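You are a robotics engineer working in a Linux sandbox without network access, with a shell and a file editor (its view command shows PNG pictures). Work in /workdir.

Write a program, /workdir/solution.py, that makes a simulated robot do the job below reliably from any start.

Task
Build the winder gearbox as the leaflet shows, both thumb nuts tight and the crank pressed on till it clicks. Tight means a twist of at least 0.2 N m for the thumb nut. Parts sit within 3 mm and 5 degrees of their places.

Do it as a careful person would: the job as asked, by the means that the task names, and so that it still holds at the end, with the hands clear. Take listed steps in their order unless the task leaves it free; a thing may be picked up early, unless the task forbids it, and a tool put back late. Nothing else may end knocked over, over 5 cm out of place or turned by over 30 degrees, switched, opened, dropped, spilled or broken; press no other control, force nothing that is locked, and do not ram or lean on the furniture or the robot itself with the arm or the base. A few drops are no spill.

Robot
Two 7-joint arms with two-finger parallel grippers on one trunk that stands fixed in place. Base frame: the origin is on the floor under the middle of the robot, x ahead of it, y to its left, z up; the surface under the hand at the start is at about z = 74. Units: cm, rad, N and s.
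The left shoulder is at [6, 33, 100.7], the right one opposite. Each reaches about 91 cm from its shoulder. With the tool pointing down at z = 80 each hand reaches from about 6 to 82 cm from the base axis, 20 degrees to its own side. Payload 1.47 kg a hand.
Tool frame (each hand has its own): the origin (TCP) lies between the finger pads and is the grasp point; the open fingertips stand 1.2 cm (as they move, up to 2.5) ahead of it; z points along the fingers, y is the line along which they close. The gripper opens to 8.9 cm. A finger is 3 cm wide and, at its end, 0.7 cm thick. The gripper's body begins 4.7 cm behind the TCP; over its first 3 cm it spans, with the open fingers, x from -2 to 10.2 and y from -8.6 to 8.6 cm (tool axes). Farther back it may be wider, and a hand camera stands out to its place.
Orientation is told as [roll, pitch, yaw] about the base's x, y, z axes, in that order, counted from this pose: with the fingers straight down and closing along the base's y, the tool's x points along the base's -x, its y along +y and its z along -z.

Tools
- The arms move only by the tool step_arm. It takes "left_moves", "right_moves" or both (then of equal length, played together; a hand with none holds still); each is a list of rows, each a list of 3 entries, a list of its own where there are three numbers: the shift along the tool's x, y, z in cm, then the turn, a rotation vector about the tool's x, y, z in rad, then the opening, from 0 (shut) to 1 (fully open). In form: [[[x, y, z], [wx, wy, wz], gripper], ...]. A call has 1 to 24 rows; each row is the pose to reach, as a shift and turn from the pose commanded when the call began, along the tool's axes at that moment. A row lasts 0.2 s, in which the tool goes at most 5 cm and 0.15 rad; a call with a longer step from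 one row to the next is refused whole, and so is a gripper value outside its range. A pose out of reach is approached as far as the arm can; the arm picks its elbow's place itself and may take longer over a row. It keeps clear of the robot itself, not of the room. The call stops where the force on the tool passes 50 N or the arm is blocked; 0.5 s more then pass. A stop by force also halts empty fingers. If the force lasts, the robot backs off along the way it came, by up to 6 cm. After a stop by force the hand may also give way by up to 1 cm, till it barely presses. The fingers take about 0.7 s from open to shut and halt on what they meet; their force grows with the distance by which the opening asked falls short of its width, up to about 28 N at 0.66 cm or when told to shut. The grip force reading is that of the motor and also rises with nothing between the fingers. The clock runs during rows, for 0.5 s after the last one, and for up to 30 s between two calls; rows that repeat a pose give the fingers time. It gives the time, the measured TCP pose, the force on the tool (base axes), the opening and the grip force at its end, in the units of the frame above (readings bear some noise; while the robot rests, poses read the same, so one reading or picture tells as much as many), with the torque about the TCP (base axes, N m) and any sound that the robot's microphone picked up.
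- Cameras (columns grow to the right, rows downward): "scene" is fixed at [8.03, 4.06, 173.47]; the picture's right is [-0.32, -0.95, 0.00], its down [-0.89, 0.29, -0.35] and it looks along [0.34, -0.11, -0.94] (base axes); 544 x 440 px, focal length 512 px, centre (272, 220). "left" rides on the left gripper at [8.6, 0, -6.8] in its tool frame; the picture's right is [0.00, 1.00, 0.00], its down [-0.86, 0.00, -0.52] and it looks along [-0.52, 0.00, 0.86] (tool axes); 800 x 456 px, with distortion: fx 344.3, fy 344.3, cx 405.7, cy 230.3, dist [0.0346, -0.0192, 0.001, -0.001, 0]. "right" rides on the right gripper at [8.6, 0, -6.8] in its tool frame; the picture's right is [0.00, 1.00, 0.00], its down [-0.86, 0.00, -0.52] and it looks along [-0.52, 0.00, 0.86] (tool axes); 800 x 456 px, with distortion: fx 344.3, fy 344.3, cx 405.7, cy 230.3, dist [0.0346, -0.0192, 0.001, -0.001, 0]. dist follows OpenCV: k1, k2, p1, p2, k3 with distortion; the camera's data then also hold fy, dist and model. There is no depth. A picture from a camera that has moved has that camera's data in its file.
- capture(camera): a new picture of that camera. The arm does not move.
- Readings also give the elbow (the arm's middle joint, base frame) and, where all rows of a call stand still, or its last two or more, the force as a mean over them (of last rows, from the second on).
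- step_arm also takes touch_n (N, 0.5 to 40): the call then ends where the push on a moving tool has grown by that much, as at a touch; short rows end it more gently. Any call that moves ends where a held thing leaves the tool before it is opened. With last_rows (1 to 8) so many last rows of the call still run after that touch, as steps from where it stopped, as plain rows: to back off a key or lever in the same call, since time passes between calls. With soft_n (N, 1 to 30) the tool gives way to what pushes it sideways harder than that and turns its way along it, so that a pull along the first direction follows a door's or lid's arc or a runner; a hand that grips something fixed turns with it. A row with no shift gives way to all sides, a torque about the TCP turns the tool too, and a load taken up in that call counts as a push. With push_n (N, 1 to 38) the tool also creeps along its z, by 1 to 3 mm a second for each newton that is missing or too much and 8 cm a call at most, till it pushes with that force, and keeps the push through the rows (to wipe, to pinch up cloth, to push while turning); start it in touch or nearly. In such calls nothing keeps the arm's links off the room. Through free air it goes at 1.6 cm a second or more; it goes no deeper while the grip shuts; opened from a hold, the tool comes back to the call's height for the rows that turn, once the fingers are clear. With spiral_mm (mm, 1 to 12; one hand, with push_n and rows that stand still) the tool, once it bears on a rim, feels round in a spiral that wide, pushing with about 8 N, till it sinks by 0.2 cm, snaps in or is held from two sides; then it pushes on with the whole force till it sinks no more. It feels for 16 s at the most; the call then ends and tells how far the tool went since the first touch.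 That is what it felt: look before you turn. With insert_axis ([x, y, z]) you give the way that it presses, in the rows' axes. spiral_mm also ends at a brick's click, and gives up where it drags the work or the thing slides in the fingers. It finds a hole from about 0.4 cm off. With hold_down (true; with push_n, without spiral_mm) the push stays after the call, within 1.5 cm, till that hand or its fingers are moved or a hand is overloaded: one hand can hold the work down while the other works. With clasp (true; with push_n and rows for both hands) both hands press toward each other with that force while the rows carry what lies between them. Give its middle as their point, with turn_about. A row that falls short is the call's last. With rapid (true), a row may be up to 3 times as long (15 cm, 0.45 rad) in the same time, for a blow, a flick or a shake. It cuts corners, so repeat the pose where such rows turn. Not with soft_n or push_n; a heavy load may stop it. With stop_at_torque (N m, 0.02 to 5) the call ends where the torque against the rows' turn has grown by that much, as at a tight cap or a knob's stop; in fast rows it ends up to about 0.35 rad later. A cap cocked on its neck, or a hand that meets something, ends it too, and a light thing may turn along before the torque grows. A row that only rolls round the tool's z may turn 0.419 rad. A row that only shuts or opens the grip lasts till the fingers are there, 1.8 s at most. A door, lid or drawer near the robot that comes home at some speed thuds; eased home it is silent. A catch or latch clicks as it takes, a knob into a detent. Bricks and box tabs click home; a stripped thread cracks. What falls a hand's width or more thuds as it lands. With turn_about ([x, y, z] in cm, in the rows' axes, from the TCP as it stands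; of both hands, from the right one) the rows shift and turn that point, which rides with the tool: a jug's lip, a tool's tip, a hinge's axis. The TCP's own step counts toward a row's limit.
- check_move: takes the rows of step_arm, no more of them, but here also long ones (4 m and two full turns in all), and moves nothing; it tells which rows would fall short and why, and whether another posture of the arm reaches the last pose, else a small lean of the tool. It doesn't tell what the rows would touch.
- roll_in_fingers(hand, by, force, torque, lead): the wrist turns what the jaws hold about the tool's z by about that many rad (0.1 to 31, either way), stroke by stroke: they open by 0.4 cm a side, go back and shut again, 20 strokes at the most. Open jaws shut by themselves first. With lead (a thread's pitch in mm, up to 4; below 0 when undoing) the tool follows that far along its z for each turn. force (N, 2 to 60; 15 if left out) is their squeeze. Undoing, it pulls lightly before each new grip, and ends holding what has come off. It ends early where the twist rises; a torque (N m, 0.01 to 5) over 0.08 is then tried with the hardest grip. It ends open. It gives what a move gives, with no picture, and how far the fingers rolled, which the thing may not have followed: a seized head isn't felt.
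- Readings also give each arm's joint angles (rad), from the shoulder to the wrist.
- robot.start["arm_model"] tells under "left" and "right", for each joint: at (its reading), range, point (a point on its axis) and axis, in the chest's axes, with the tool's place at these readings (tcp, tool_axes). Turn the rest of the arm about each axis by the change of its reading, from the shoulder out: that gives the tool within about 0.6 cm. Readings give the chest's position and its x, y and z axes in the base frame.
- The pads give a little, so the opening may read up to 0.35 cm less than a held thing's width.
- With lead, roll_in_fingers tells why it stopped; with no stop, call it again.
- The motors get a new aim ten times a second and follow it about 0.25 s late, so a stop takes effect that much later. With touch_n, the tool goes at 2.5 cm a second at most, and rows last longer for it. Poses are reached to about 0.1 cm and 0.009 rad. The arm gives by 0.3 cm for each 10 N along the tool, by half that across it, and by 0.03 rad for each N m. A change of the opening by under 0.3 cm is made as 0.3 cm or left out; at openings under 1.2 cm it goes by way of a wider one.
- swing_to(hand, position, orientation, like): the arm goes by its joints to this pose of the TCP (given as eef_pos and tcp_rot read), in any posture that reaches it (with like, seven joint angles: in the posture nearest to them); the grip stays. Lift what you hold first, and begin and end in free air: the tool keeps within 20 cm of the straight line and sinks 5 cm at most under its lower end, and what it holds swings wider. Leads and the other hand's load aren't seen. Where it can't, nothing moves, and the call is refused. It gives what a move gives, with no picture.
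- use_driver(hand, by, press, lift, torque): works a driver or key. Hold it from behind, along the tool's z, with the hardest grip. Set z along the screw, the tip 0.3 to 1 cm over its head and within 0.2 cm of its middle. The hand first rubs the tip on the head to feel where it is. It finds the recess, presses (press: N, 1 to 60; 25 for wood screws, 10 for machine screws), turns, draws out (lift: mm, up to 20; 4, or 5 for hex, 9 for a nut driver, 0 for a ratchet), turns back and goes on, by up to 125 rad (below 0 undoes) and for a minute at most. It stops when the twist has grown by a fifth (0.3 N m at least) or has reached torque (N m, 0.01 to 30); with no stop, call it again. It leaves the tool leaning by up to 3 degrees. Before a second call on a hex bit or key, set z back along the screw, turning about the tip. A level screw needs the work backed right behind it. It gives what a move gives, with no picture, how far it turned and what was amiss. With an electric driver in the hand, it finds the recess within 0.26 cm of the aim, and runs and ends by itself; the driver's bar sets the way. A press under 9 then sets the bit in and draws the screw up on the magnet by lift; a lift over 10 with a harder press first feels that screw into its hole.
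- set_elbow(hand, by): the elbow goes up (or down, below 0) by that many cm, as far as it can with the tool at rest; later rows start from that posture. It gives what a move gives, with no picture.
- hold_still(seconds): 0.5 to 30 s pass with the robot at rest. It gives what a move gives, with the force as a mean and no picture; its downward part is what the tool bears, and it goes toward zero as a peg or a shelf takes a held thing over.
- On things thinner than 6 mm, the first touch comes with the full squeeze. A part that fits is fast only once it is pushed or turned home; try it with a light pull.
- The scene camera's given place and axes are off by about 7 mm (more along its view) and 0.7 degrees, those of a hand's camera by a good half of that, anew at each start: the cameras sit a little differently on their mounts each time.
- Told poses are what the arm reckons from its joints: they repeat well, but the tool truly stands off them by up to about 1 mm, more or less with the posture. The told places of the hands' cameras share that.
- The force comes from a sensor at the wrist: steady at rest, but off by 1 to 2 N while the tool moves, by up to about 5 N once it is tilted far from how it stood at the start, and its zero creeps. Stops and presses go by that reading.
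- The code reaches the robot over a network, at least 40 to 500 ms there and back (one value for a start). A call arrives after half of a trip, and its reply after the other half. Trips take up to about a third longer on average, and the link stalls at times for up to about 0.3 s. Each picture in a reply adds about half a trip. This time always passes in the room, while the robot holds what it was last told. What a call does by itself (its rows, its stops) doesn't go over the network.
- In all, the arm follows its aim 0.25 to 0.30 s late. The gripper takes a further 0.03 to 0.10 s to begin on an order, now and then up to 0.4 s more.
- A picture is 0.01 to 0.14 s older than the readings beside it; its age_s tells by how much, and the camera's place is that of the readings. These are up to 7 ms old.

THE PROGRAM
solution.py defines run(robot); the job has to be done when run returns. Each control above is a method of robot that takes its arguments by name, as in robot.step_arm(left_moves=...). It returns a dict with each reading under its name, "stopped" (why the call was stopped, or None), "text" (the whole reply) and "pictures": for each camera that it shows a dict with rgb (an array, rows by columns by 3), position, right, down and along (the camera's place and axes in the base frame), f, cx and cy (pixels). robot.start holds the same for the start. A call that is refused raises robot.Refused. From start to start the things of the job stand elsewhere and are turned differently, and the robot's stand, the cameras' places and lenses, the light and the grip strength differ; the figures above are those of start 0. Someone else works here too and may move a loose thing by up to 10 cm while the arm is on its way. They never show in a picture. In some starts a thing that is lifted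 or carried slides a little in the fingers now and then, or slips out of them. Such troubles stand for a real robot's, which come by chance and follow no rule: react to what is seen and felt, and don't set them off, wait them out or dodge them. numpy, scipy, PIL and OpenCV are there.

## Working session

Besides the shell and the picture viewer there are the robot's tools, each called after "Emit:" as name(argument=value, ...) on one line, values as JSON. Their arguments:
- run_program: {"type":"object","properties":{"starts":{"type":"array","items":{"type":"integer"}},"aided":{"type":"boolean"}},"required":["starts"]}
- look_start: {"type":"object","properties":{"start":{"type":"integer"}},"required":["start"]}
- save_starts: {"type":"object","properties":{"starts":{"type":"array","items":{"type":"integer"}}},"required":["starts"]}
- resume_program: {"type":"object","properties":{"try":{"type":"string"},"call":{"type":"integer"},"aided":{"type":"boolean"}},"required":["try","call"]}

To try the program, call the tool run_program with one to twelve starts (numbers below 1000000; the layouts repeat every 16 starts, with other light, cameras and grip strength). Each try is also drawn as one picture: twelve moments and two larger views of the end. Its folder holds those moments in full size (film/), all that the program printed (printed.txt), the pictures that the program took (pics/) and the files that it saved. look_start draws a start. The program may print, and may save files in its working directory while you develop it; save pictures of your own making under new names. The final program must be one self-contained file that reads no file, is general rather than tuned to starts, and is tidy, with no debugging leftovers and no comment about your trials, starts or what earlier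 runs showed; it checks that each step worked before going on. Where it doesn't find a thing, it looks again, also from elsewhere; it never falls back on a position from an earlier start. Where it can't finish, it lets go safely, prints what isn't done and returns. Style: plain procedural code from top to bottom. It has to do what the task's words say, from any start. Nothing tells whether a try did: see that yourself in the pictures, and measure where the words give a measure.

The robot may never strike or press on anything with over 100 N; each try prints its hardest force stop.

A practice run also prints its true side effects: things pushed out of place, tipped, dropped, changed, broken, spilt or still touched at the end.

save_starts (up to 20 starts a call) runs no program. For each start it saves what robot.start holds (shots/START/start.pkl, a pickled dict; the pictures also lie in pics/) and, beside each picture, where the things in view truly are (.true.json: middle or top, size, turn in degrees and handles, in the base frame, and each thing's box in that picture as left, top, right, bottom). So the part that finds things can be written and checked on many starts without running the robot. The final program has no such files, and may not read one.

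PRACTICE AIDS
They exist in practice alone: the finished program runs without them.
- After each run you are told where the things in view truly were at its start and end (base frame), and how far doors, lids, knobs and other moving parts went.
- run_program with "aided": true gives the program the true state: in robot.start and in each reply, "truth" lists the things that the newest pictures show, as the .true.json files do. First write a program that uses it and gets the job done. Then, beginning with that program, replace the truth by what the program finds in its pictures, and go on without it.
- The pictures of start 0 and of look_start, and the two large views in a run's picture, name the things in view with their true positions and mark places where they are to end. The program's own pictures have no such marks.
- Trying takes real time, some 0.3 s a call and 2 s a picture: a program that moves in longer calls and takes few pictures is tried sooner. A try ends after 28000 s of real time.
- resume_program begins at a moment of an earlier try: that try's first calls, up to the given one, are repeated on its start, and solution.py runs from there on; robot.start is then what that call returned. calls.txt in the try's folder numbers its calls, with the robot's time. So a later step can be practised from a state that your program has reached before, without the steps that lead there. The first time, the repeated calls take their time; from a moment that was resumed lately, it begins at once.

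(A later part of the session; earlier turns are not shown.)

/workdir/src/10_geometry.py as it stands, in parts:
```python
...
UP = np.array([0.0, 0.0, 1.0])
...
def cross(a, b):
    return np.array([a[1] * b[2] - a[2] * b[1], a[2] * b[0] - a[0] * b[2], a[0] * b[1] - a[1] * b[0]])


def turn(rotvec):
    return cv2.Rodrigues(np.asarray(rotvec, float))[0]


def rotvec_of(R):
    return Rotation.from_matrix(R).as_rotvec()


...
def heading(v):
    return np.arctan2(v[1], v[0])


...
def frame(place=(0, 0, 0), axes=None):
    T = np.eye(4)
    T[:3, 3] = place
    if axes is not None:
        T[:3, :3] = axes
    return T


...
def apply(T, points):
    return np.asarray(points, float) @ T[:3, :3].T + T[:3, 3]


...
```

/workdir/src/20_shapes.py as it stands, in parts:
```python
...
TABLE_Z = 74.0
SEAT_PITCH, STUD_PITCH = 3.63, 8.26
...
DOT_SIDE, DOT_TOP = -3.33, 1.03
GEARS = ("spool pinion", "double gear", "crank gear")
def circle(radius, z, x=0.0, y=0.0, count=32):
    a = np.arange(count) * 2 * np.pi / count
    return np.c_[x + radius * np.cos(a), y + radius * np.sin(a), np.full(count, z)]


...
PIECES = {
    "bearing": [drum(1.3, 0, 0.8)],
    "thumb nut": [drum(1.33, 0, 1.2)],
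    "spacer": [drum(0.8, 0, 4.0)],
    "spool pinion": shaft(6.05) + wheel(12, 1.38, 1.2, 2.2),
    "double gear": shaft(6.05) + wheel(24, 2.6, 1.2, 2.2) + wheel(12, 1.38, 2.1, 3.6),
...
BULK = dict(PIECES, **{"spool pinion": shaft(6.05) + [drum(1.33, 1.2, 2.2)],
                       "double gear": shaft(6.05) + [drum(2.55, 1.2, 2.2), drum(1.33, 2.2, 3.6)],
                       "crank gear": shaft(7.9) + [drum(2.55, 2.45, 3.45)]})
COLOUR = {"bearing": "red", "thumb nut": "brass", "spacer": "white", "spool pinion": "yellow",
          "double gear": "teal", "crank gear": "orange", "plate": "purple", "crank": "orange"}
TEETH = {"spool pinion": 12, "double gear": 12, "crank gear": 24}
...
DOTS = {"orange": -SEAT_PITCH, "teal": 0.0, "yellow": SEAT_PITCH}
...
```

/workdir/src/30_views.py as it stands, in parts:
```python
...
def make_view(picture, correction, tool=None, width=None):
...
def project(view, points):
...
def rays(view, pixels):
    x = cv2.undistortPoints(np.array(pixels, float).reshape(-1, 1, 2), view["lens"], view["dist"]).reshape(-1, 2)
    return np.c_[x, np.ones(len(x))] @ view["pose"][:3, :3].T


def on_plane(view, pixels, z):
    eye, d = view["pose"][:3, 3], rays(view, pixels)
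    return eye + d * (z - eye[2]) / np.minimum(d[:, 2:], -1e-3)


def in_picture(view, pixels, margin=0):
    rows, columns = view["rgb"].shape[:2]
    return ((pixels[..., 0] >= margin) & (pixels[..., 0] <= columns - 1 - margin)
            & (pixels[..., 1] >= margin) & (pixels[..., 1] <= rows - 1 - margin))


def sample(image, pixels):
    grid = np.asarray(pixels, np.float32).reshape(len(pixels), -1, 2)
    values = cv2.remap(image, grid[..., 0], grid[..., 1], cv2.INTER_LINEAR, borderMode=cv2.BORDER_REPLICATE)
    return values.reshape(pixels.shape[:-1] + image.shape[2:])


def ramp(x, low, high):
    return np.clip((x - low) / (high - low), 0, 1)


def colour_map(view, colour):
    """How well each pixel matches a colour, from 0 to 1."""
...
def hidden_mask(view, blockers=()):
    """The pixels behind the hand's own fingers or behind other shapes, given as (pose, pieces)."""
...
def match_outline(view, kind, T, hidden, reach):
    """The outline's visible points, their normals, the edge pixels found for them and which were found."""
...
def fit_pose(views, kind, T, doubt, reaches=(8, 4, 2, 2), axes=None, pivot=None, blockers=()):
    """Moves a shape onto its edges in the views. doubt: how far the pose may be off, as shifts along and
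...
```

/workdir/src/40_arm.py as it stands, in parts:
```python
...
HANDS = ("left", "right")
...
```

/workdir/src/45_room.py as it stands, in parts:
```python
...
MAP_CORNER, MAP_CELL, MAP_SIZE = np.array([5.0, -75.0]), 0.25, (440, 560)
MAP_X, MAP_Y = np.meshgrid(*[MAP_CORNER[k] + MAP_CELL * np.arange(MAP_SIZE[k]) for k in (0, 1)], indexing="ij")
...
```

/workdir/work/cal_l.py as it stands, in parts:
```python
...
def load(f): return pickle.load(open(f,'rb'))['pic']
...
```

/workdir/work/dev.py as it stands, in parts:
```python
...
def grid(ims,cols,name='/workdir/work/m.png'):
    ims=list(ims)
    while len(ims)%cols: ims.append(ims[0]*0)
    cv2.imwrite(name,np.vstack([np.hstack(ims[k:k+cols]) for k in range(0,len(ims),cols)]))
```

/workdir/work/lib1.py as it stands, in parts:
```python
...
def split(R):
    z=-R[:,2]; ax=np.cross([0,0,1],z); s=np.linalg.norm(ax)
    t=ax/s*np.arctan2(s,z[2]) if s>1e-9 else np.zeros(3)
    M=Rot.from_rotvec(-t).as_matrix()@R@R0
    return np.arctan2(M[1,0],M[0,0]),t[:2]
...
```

View /workdir/work/m.png

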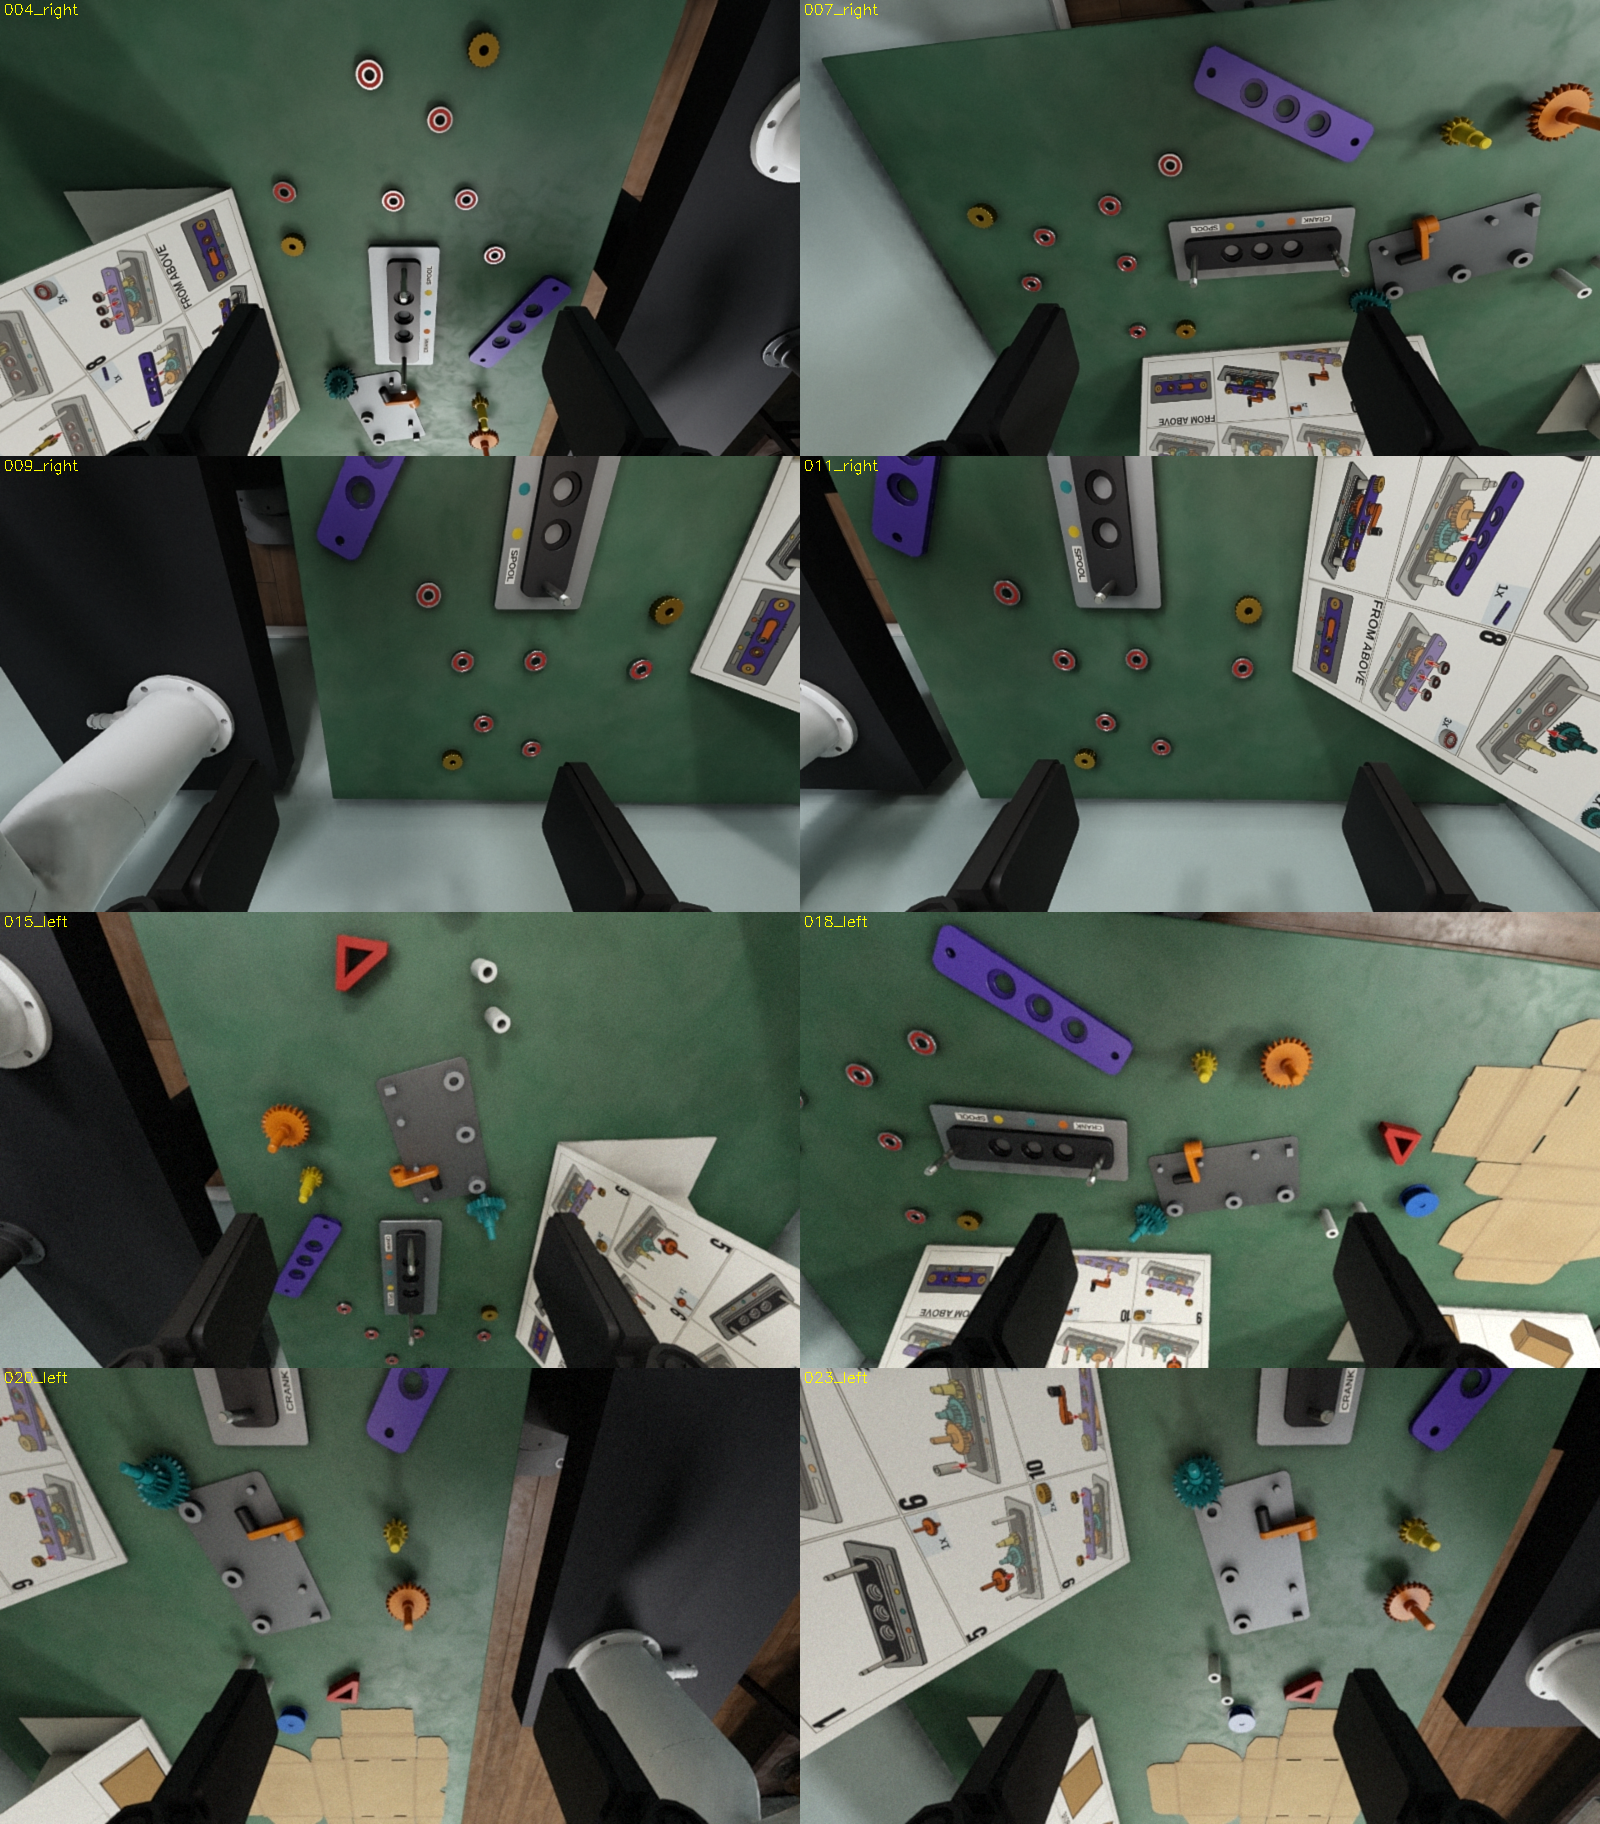

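```bash
cd /workdir && cat > src/35_finding.py <<'E'
# ---------------------------------------------------------------------------------------------
# Finding the base and the parts in pictures
# ---------------------------------------------------------------------------------------------

# The tilts (degrees, about its x) in which each part can rest, and the area (cm2) that its colour covers.
RESTS = {"bearing": (0,), "thumb nut": (0,), "spacer": (0, 90), "spool pinion": (0, 103), "double gear": (0, 31, 118),
         "crank gear": (0, 50, 116), "plate": (0,), "crank": (90, -90)}
AREAS = {"bearing": (0.6, 4), "thumb nut": (2, 11), "spacer": (1.2, 11), "spool pinion": (3, 16), "double gear": (8, 34),
         "crank gear": (8, 36), "plate": (25, 130), "crank": (3, 16)}


def patch_map(view, colour):
    """Like colour_map; white counts where it stands out from its surroundings."""
    if colour != "white":
        return colour_map(view, colour)
    if "white patches" not in view["maps"]:
        size = int(3.2 * view["lens"][0, 0] / max(view["pose"][2, 3] - TABLE_Z - 4, 8)) | 1
        raised = cv2.morphologyEx(colour_map(view, colour), cv2.MORPH_TOPHAT, np.ones((size, size), np.uint8))
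        view["maps"]["white patches"] = ramp(raised, 0.2, 0.5) * ramp(view["maps"]["hsv"][1], 0.36, 0.22)
    return view["maps"]["white patches"]


def patches(view, colour, z, least, most):
    """The middles (pixels) of the patches of a colour that would cover such an area at height z."""
    mask = ((patch_map(view, colour) > 0.5) & (hidden_mask(view) == 0)).astype(np.uint8)
    _, _, stats, middles = cv2.connectedComponentsWithStats(cv2.morphologyEx(mask, cv2.MORPH_CLOSE, np.ones((3, 3), np.uint8)))
    if len(middles) < 2:
        return np.zeros((0, 2))
    d = rays(view, middles[1:])
    depth = (z - view["pose"][2, 3]) / np.minimum(d[:, 2], -1e-3)
    area = stats[1:, cv2.CC_STAT_AREA] * (depth / view["lens"][0, 0]) ** 2 / np.linalg.norm(d, axis=1)
    return middles[1:][(area > least) & (area < most) & (stats[1:, cv2.CC_STAT_AREA] >= 6)]


def spot_base(view):
    """The base's pose by its three coloured dots in one view, or None."""
    z = TABLE_Z + DOT_TOP
    dots = [patches(view, colour, z, 0.2, 1.3) for colour in DOTS]
    if min(map(len, dots)) == 0:
        return None
    first, middle, last = [on_plane(view, pixels, z) for pixels in dots]
    best, least = None, 0.55
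    for a, b, c in [(a, b, c) for a in first for b in middle for c in last if np.linalg.norm(a - b) < 1.2 * SEAT_PITCH]:
        if abs(np.linalg.norm(c - a) - 2 * SEAT_PITCH) < 0.5 and np.linalg.norm((a + c) / 2 - b) < 0.25:
            axes = turn(UP * heading(c - a))
            guess = frame(b - axes @ [0, DOT_SIDE, DOT_TOP], axes)
            T, share, count = fit_pose([view], "base", guess, (0.3, 0.3, 0.4, 0.01, 0.01, 0.03), (5, 3, 2))
            if share > least and count > 50:
                best, least = T, share
    return best


def calibrate(views):
    """How one hand's camera really sits on its mount, and the base's pose as that hand finds it."""
    sightings = [(view, T) for view, T in zip(views, map(spot_base, views)) if T is not None]
    base, x = sightings[-1][1], np.zeros(12)
    base = frame((base[0, 3], base[1, 3], TABLE_Z), turn(UP * heading(base[:, 0])))
    doubt = np.array([0.5] * 3 + [0.01] * 3 + [2, 2, 0.05, 0.002, 0.002, 0.1])

    def misses(x, matches):
        pose, result = base @ frame(x[6:9], turn(x[9:])), []
        for (view, _), (points, normals, edges, found) in zip(sightings, matches):
            view["pose"] = view["told"] @ frame(x[:3], turn(x[3:6]))
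            result.append(((project(view, apply(pose, points)) - edges) * normals).sum(1)[found])
        return np.concatenate(result + [x / doubt * 0.5])

    for scale in (3.0, 0.7):
        matches = [match_outline(view, "base", T, hidden_mask(view), 2) for view, T in sightings]
        x = least_squares(misses, x, loss="soft_l1", f_scale=scale, x_scale=doubt, args=(matches,)).x
        error = np.median(np.abs(misses(x, matches)))
        sightings = [(view, base @ frame(x[6:9], turn(x[9:]))) for view, _ in sightings]
    return frame(x[:3], turn(x[3:6])), sightings[0][1], error


def inner_points(kind):
    """Points of a part that show its colour from any side."""
    if kind in ("bearing", "thumb nut"):
        return circle(0.87, PIECES[kind][0][:, 2].max(), count=12)
    pieces = BULK[kind][:2] if kind == "crank" else BULK[kind]
    points = np.vstack([p - 0.25 * np.clip((p - p.mean(0)) / (np.ptp(p, axis=0) / 2), -1, 1) for p in pieces])
    return np.vstack([points[::7]] + [(p[::31] + p.mean(0)) / 2 for p in pieces])


def resting_poses(kind):
    """The ways in which a part can rest on the table, each with the middle of its colour over the origin."""
    poses = []
    for tilt in RESTS[kind]:
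        for yaw in np.arange(24) * np.pi / 12 if tilt or kind in ("plate", "crank") else [0.0]:
            R = turn(UP * yaw) @ turn([np.radians(tilt), 0, 0])
            middle = R @ inner_points(kind).mean(0)
            poses.append(frame((-middle[0], -middle[1], TABLE_Z - (np.vstack(BULK[kind]) @ R[2]).min()), R))
    return np.array(poses)


def middle_of(kind, T):
    return apply(T, inner_points(kind).mean(0))


def refine(views, kind, T, slack=1.0, blockers=()):
    """Fits a resting part closely, its teeth too. Returns its pose and the share of its outline that fits."""
    lean = 0.004 if T[2, 2] > 0.999 else 0.06
    axes = np.array([T[:3, 0], cross(UP, T[:3, 0]), UP]).T
    fits = []
    for phase in np.arange(3) * 2 * np.pi / (3 * TEETH[kind]) * 12 / 24 * TEETH[kind] / 12 if kind in TEETH else [0.0]:
        guess = T @ frame(axes=turn(UP * phase))
        if T[2, 2] > 0.999 or kind == "crank":
            doubt = (slack, slack, 0.15, lean, lean, 0.2 if kind in GEARS + ("plate", "crank") else 0)
            fits.append(fit_pose(views, kind, guess, doubt, (8, 4, 2, 2), axes, middle_of(kind, T), blockers))
        else:
            doubt = (slack, slack, slack, 0.15, 0.15, 0.2 if kind in GEARS else 0)
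            fits.append(fit_pose(views, kind, guess, doubt, (8, 4, 2, 2), None, middle_of(kind, T), blockers))
    return max(fits, key=lambda fit: fit[1])[:2]


def find_parts(views, kind, most, allowed):
    """Up to so many parts of a kind, the likeliest first, as (pose, score). allowed(places) tells
    where one may be."""
    rests, inner = resting_poses(kind), inner_points(kind)
    heights = rests[:, 2, :3] @ inner.mean(0) + rests[:, 2, 3]
    guesses = [np.zeros((0, 4, 4))]
    for view in views:
        for pixel in patches(view, COLOUR[kind], heights.mean(), *AREAS[kind]):
            eye, d = view["pose"][:3, 3], rays(view, pixel)[0]
            places = eye + d * (heights[:, None] - eye[2]) / d[2]
            poses = rests.copy()
            poses[:, :2, 3] += places[:, :2]
            guesses.append(poses[allowed(places)])
    guesses = np.concatenate(guesses)
    if len(guesses) == 0:
        return []
    points = inner @ guesses[:, :3, :3].transpose(0, 2, 1) + guesses[:, None, :3, 3]
    hits, weights = np.zeros(len(guesses)), np.full(len(guesses), 0.1)
    for view in views:
        pixels = project(view, points)
        seen = in_picture(view, pixels) & (sample(hidden_mask(view), pixels) == 0)
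        near = 25 / np.maximum(np.linalg.norm(points.mean(1) - view["pose"][:3, 3], axis=1), 25)
        hits += near * (seen * sample(patch_map(view, COLOUR[kind]), pixels)).mean(1)
        weights += near * seen.mean(1)
    score, middles, found = hits / weights, points.mean(1), []
    while score.max() > 0.3 and len(found) < most + 3:
        here = np.linalg.norm(middles - middles[score.argmax()], axis=1) < (6 if kind == "plate" else 2.2)
        upright = guesses[:, 2, 2] > 0.999
        picks = {np.argmax(score * group) for group in (here & upright, here & ~upright) if (score * group).max() > 0.3}
        fits = [refine(views, kind, guesses[k]) + (score[k],) for k in picks]
        T, share, colour = max(fits, key=lambda fit: fit[1] * fit[2])
        found.append((T, np.sqrt(share * colour)))
        score[here] = 0
    return sorted(found, key=lambda fit: -fit[1])[:most]
E
python3 - <<'E'
s=open('/workdir/src/35_finding.py').read()
s=s.replace("for phase in np.arange(3) * 2 * np.pi / (3 * TEETH[kind]) * 12 / 24 * TEETH[kind] / 12 if kind in TEETH else [0.0]:","for phase in np.arange(0, 2 * np.pi / TEETH[kind] - 0.01, np.pi / 24) if kind in TEETH else [0.0]:")
open('/workdir/src/35_finding.py','w').write(s)
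E
cat >> work/dev.py <<'E'
def survey_views(d):
    return {h:[make_view(p,np.eye(4),T,w) for hh,p,T,w in pickle.load(open(d+'/survey.pkl','rb')) if hh==h] for h in HANDS}
NAMES={'ball bearing':'bearing','spacer tube':'spacer','bearing plate':'plate'}
def truth(n):
    out=[]
    for f in glob.glob(f'/workdir/shots/{n%16}/pics/*.true.json'):
        d=json.load(open(f))
        for t in (d if isinstance(d,list) else d['things']):
            k=NAMES.get(t['name'],t['name'])
            if 'centre' in t and not any(k==o[0] and np.linalg.norm(o[1]-t['centre'])<0.3 for o in out): out.append((k,np.array(t['centre']),t.get('tilt'),t.get('yaw')))
    return out
def box_centre(k,T):
    P=np.vstack(BULK[k]); return apply(T,(P.min(0)+P.max(0))/2)
E
cat > /tmp/t.py <<'E'
exec(open('/workdir/work/dev.py').read())
for d in sorted(glob.glob('runs/009*')):
    try: V=survey_views(d)
    except FileNotFoundError: continue
    n=int(d.split('start')[1]); tr=truth(n); print(d)
    for h in HANDS:
        t=time.time(); sp=[spot_base(v) is not None for v in V[h]]
        if any(sp):
            C,B,e=calibrate(V[h]); print('  ',h,np.array(sp)*1,C[:3,3],rotvec_of(C[:3,:3]),B[:3,3],rotvec_of(B[:3,:3]),round(e,2),round(time.time()-t,1))
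            for v in V[h]: v['pose']=v['told']@C
    views=V['left']+V['right']
    allowed=lambda p:(p[:,0]>20)&(p[:,0]<100)&(np.abs(p[:,1])<62)
    for k,m in [('bearing',6),('thumb nut',2),('spacer',2),('spool pinion',1),('double gear',1),('crank gear',1),('plate',1),('crank',1)]:
        t=time.time(); F=find_parts(views,k,m+1,allowed); s=''
        for T,sc in F:
            c=box_centre(k,T); o=min([o for o in tr if o[0]==k] or [(k,c+99,0)],key=lambda o:np.linalg.norm(o[1]-c)); e=np.linalg.norm(o[1]-c)
            s+=f' {sc:.2f}/'+(f'{e:.1f}' if e<1 else f'X({c[0]:.0f},{c[1]:.0f})')+(f't{np.degrees(np.arccos(min(1,T[2,2]))):.0f}' if T[2,2]<0.99 else '')
        print('    ',k,s,f'[{time.time()-t:.1f}s]')
E
python3 /tmp/t.py
```

```text
runs/009_start16
   left [1 1 0 0] [-0.132 -0.171 -0.332] [-0.002  0.004  0.003] [48.534 -7.114 73.998] [ 0.    -0.    -1.572] 0.16 0.2
   right [1 1 0 0] [-0.148 -0.233 -0.032] [ 0.004 -0.005 -0.001] [48.485 -6.992 74.001] [ 0.001  0.    -1.573] 0.13 0.2
     bearing  0.73/0.1 0.73/0.2 0.73/0.2 0.72/0.1 0.71/0.1 0.69/0.2 [0.2s]
     thumb nut  0.84/0.2 0.72/0.1 0.39/X(49,19) [0.2s]
     spacer  0.69/0.2 0.58/X(94,45)t83 0.55/X(78,45)t93 [0.6s]
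     spool pinion  0.80/0.1 0.43/X(48,-44)t121 [1.9s]
     double gear  0.82/0.1 [1.1s]
     crank gear  0.85/0.2 0.36/X(69,24)t115 [1.7s]
     plate  0.82/0.1 [0.1s]
     crank  0.93/0.1t89 0.19/X(69,28)t90 [0.2s]
runs/009_start20
   left [0 1 0 0] [ 0.047  0.376 -1.286] [-0.006  0.004  0.002] [ 54.086 -16.855  73.993] [-0.    -0.    -1.569] 0.2 0.2
   right [1 1 1 1] [ 0.006 -0.575  0.156] [-0.001  0.005 -0.001] [ 53.351 -16.923  74.003] [-0.001 -0.001 -1.569] 0.14 0.3
     bearing  0.85/0.2 0.70/0.2 0.68/0.2 0.66/0.3 0.66/0.2 0.63/0.2 [0.2s]
     thumb nut  0.79/0.1 0.70/0.2 0.45/X(67,8) [0.2s]
     spacer  0.65/0.1 0.63/0.2 0.42/X(45,15)t89 [0.6s]
     spool pinion  0.72/0.5 0.48/X(38,-50)t119 [1.9s]
     double gear  0.65/0.6 [1.1s]
     crank gear  0.63/0.5t118 0.32/X(88,44)t117 [1.5s]
     plate  0.66/0.5 [0.1s]
     crank  0.65/0.4t94 0.25/X(49,31)t93 [0.1s]
runs/009_start21
   left [1 1 0 0] [-0.025 -0.018 -0.377] [-0.004  0.003  0.002] [48.584 -6.994 73.997] [-0.    -0.001 -1.57 ] 0.17 0.2
   right [1 1 0 0] [-0.005 -0.227  0.099] [ 0.002 -0.005 -0.003] [48.557 -6.873 74.002] [ 0.001  0.    -1.577] 0.1 0.2
     bearing  0.75/0.1 0.74/0.2 0.70/0.1 0.70/0.1 0.70/0.2 0.64/0.1 [0.2s]
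     thumb nut  0.88/0.2 0.83/0.1 0.44/X(36,13) [0.2s]
     spacer  0.46/X(48,-7) 0.40/X(49,-11) 0.40/X(94,45)t93 [0.6s]
     spool pinion  0.81/0.2 0.43/X(62,-18) [1.9s]
     double gear  0.79/0.1t30 [1.1s]
     crank gear  0.72/0.3 0.29/X(47,12)t45 [1.5s]
     plate  0.82/0.1 [0.1s]
     crank  0.88/0.1t92 0.27/X(24,-17)t89 [0.3s]
runs/009_start22
   right [1 0 0 0] [ 0.02   0.219 -0.564] [-0.006  0.001  0.001] [69.277 -7.07  73.995] [ 0.    -0.    -1.574] 0.1 0.2
     bearing  0.55/0.7 0.42/0.8 0.41/0.7 0.40/0.6 0.38/0.4 0.35/0.9 0.21/X(65,37) [0.3s]
     thumb nut  0.51/0.7 0.50/0.6 0.46/X(90,18) [0.2s]
     spacer  0.42/X(68,-10)t93 0.40/X(85,-30)t89 0.38/X(67,23)t77 [0.5s]
     spool pinion  0.60/X(90,18) 0.41/X(92,18)t91 [2.0s]
     double gear  0.46/0.7 [1.2s]
     crank gear  0.58/0.6 0.32/X(68,14)t64 [2.0s]
     plate  0.61/0.6 [0.1s]
     crank  0.63/0.8t88 0.44/X(41,48)t91 [0.3s]
runs/009_start26
   left [1 1 0 0] [-0.029  0.13  -0.408] [ 0.002 -0.     0.   ] [53.557 -6.918 73.996] [ 0.001 -0.    -1.567] 0.13 0.2
   right [1 1 0 0] [-0.034  0.163 -0.436] [-0.003 -0.004 -0.002] [53.461 -6.94  73.996] [ 0.001 -0.001 -1.565] 0.09 0.2
     bearing  0.75/0.3 0.73/0.2 0.70/0.2 0.68/0.2 0.62/0.1 0.57/0.3 [0.2s]
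     thumb nut  0.91/0.2 0.91/0.0 0.41/X(65,32) [0.2s]
     spacer  0.79/0.0 0.56/X(50,21)t87 0.53/X(53,-6)t88 [0.6s]
     spool pinion  0.89/0.1 0.48/X(66,34)t97 [2.1s]
     double gear  0.78/0.2 0.28/X(72,22)t109 [1.9s]
     crank gear  0.78/0.2 0.42/X(84,59)t116 [2.0s]
     plate  0.77/0.1 [0.1s]
     crank  0.88/0.0t92 0.42/X(85,61)t90 [0.1s]
runs/009_start27
   left [1 0 0 0] [ 0.029 -0.093  0.199] [ 0.    -0.01  -0.006] [63.07  -6.764 74.002] [ 0.    -0.    -1.575] 0.1 0.2
   right [1 1 0 0] [0.302 0.048 0.551] [ 0.004 -0.    -0.004] [63.584 -6.838 74.003] [ 0.001 -0.    -1.573] 0.13 0.2
     bearing  0.68/0.1 0.66/0.2 0.65/0.1 0.64/0.1 0.62/0.3 0.59/0.1 [0.2s]
     thumb nut  0.74/0.2 0.65/0.2 0.54/X(70,20) [0.2s]
     spacer  0.65/0.7 0.56/X(79,-24)t85 0.48/X(97,45)t92 [0.5s]
     spool pinion  0.52/0.7t104 0.33/X(67,-23)t111 [1.8s]
     double gear  0.52/0.1 [1.2s]
     crank gear  0.65/0.8 0.22/X(47,27)t43 [1.8s]
     plate  0.72/0.2 [0.1s]
     crank  0.45/X(47,29)t90 0.42/X(97,55)t89 [0.3s]
```

```bash
cd /workdir && cat > /tmp/t.py <<'E'
exec(open('/workdir/work/dev.py').read())
ims=[]
for n in (20,21,22,26):
    V=survey_views(f'runs/009_start{n}'); views=V['left']+V['right']
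    P=np.stack([MAP_X,MAP_Y,MAP_X*0+74],-1); G=np.zeros(MAP_SIZE); best=np.zeros(MAP_SIZE+(3,)); W=np.full(MAP_SIZE,9.0); S=np.zeros(MAP_SIZE)
    for v in views:
        px=project(v,P); seen=in_picture(v,px)&(sample(hidden_mask(v),px)==0)&((P-v['pose'][:3,3])@v['pose'][:3,2]>1)
        g=sample(colour_map(v,'green'),px); rgb=sample(v['rgb'],px)
        G=np.maximum(G,g*seen); m=rgb.min(2); up=seen&(m<W); best[up]=rgb[up]; W[up]=m[up]; S+=seen
    im=np.hstack([(best[...,::-1]*255),np.dstack([G*255,G*255,np.where(S==0,128,G*255)])]).astype(np.uint8)
    ims.append(cv2.resize(im[::-1,::-1],None,fx=0.75,fy=0.75,interpolation=cv2.INTER_AREA))
grid(ims,2)
E
python3 /tmp/t.py
```

```text
(no output)
```

View /workdir/work/m.png

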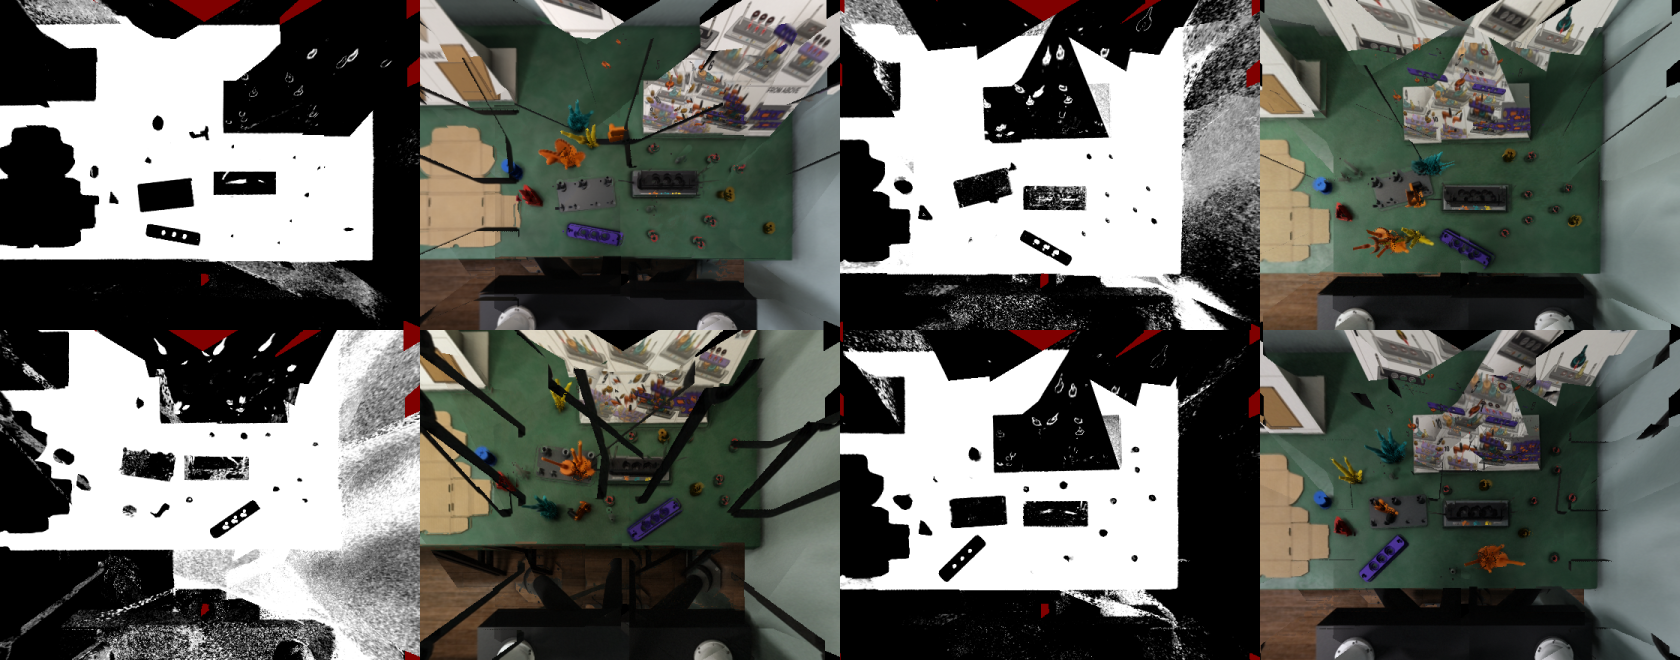

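```bash
cd /workdir && cat > /tmp/t.py <<'E'
exec(open('/workdir/work/dev.py').read())
for n,bx,by in ((16,48.5,-7),(20,53.5,-17),(21,48.5,-7),(22,68.5,-7),(26,53.5,-7),(27,63.5,-7)):
    V=survey_views(f'runs/009_start{n}'); B=frame((bx,by,74),turn(UP*-np.pi/2))
    for h in HANDS:
        def col(P):
            out=[]
            for v in V[h]:
                px=project(v,P); seen=in_picture(v,px)&(sample(hidden_mask(v),px[:,None])[:,0]==0)
                out.append(sample(v['rgb'],px[:,None])[:,0][seen])
            c=np.vstack(out); return np.median(c/c.mean(1,keepdims=True),0),np.median(c)
        sole=apply(B,[(x,y,1) for x in np.arange(-10,10,0.3) for y in(3.0,3.4,3.8)])
        tab=apply(B,[(x,y,0) for x in np.arange(-10,10,0.3) for y in(6,7,8,-6,-7,-8)])
        wall=np.array([(x,by-50,74) for x in np.arange(30,70,0.5)])
        c=np.vstack([v['rgb'].reshape(-1,3) for v in V[h]]); c=c[(c.min(1)>np.percentile(c.min(1),93))&(c.max(1)<0.98)]
        print(n,h,'sole',*np.round(col(sole)[0],3),round(col(sole)[1],2),'white',np.median(c/c.mean(1,keepdims=True),0),round(np.median(c),2),'table',col(tab)[0],round(col(tab)[1],2),'wall',col(wall)[0] if h=='right' else '')
E
python3 /tmp/t.py
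```

```text
16 left sole 0.97 1.013 1.017 0.26 white [1.018 1.005 0.977] 0.75 table [0.844 1.225 0.933] 0.19 wall 
16 right sole 0.997 0.99 1.017 0.39 white [1.012 0.997 0.991] 0.74 table [0.871 1.169 0.961] 0.22 wall [0.918 1.029 1.052]
20 left sole 0.994 1.007 0.986 0.33 white [1.029 0.999 0.973] 0.65 table [0.878 1.209 0.916] 0.24 wall 
20 right sole 1.019 0.991 0.99 0.54 white [1.024 0.996 0.98 ] 0.87 table [0.909 1.144 0.947] 0.36 wall [0.937 1.022 1.04 ]
21 left sole 0.987 1.024 0.988 0.34 white [1.023 1.01  0.967] 0.75 table [0.863 1.226 0.912] 0.25 wall 
21 right sole 1.007 1.005 0.99 0.46 white [1.014 1.009 0.977] 0.78 table [0.888 1.183 0.936] 0.28 wall [0.944 1.04  1.019]
22 left sole 1.043 1.03 0.919 0.41 white [1.036 1.022 0.944] 0.68 table [0.891 1.236 0.871] 0.25 wall 
22 right sole 1.015 1.111 0.875 0.27 white [1.055 1.023 0.925] 0.64 table [0.932 1.217 0.852] 0.24 wall [0.975 1.053 0.972]
26 left sole 0.981 1.007 1.012 0.25 white [1.022 0.996 0.982] 0.72 table [0.824 1.227 0.948] 0.17 wall 
26 right sole 0.986 1.003 1.003 0.34 white [1.02  1.004 0.976] 0.7 table [0.852 1.202 0.95 ] 0.21 wall [0.937 1.029 1.035]
27 left sole 0.954 0.997 1.053 0.33 white [1.001 0.995 1.005] 0.74 table [0.839 1.171 0.992] 0.3 wall 
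27 right sole 0.983 0.992 1.026 0.31 white [1.005 0.999 0.995] 0.8 table [0.873 1.15  0.981] 0.37 wall [0.919 1.021 1.059]
```

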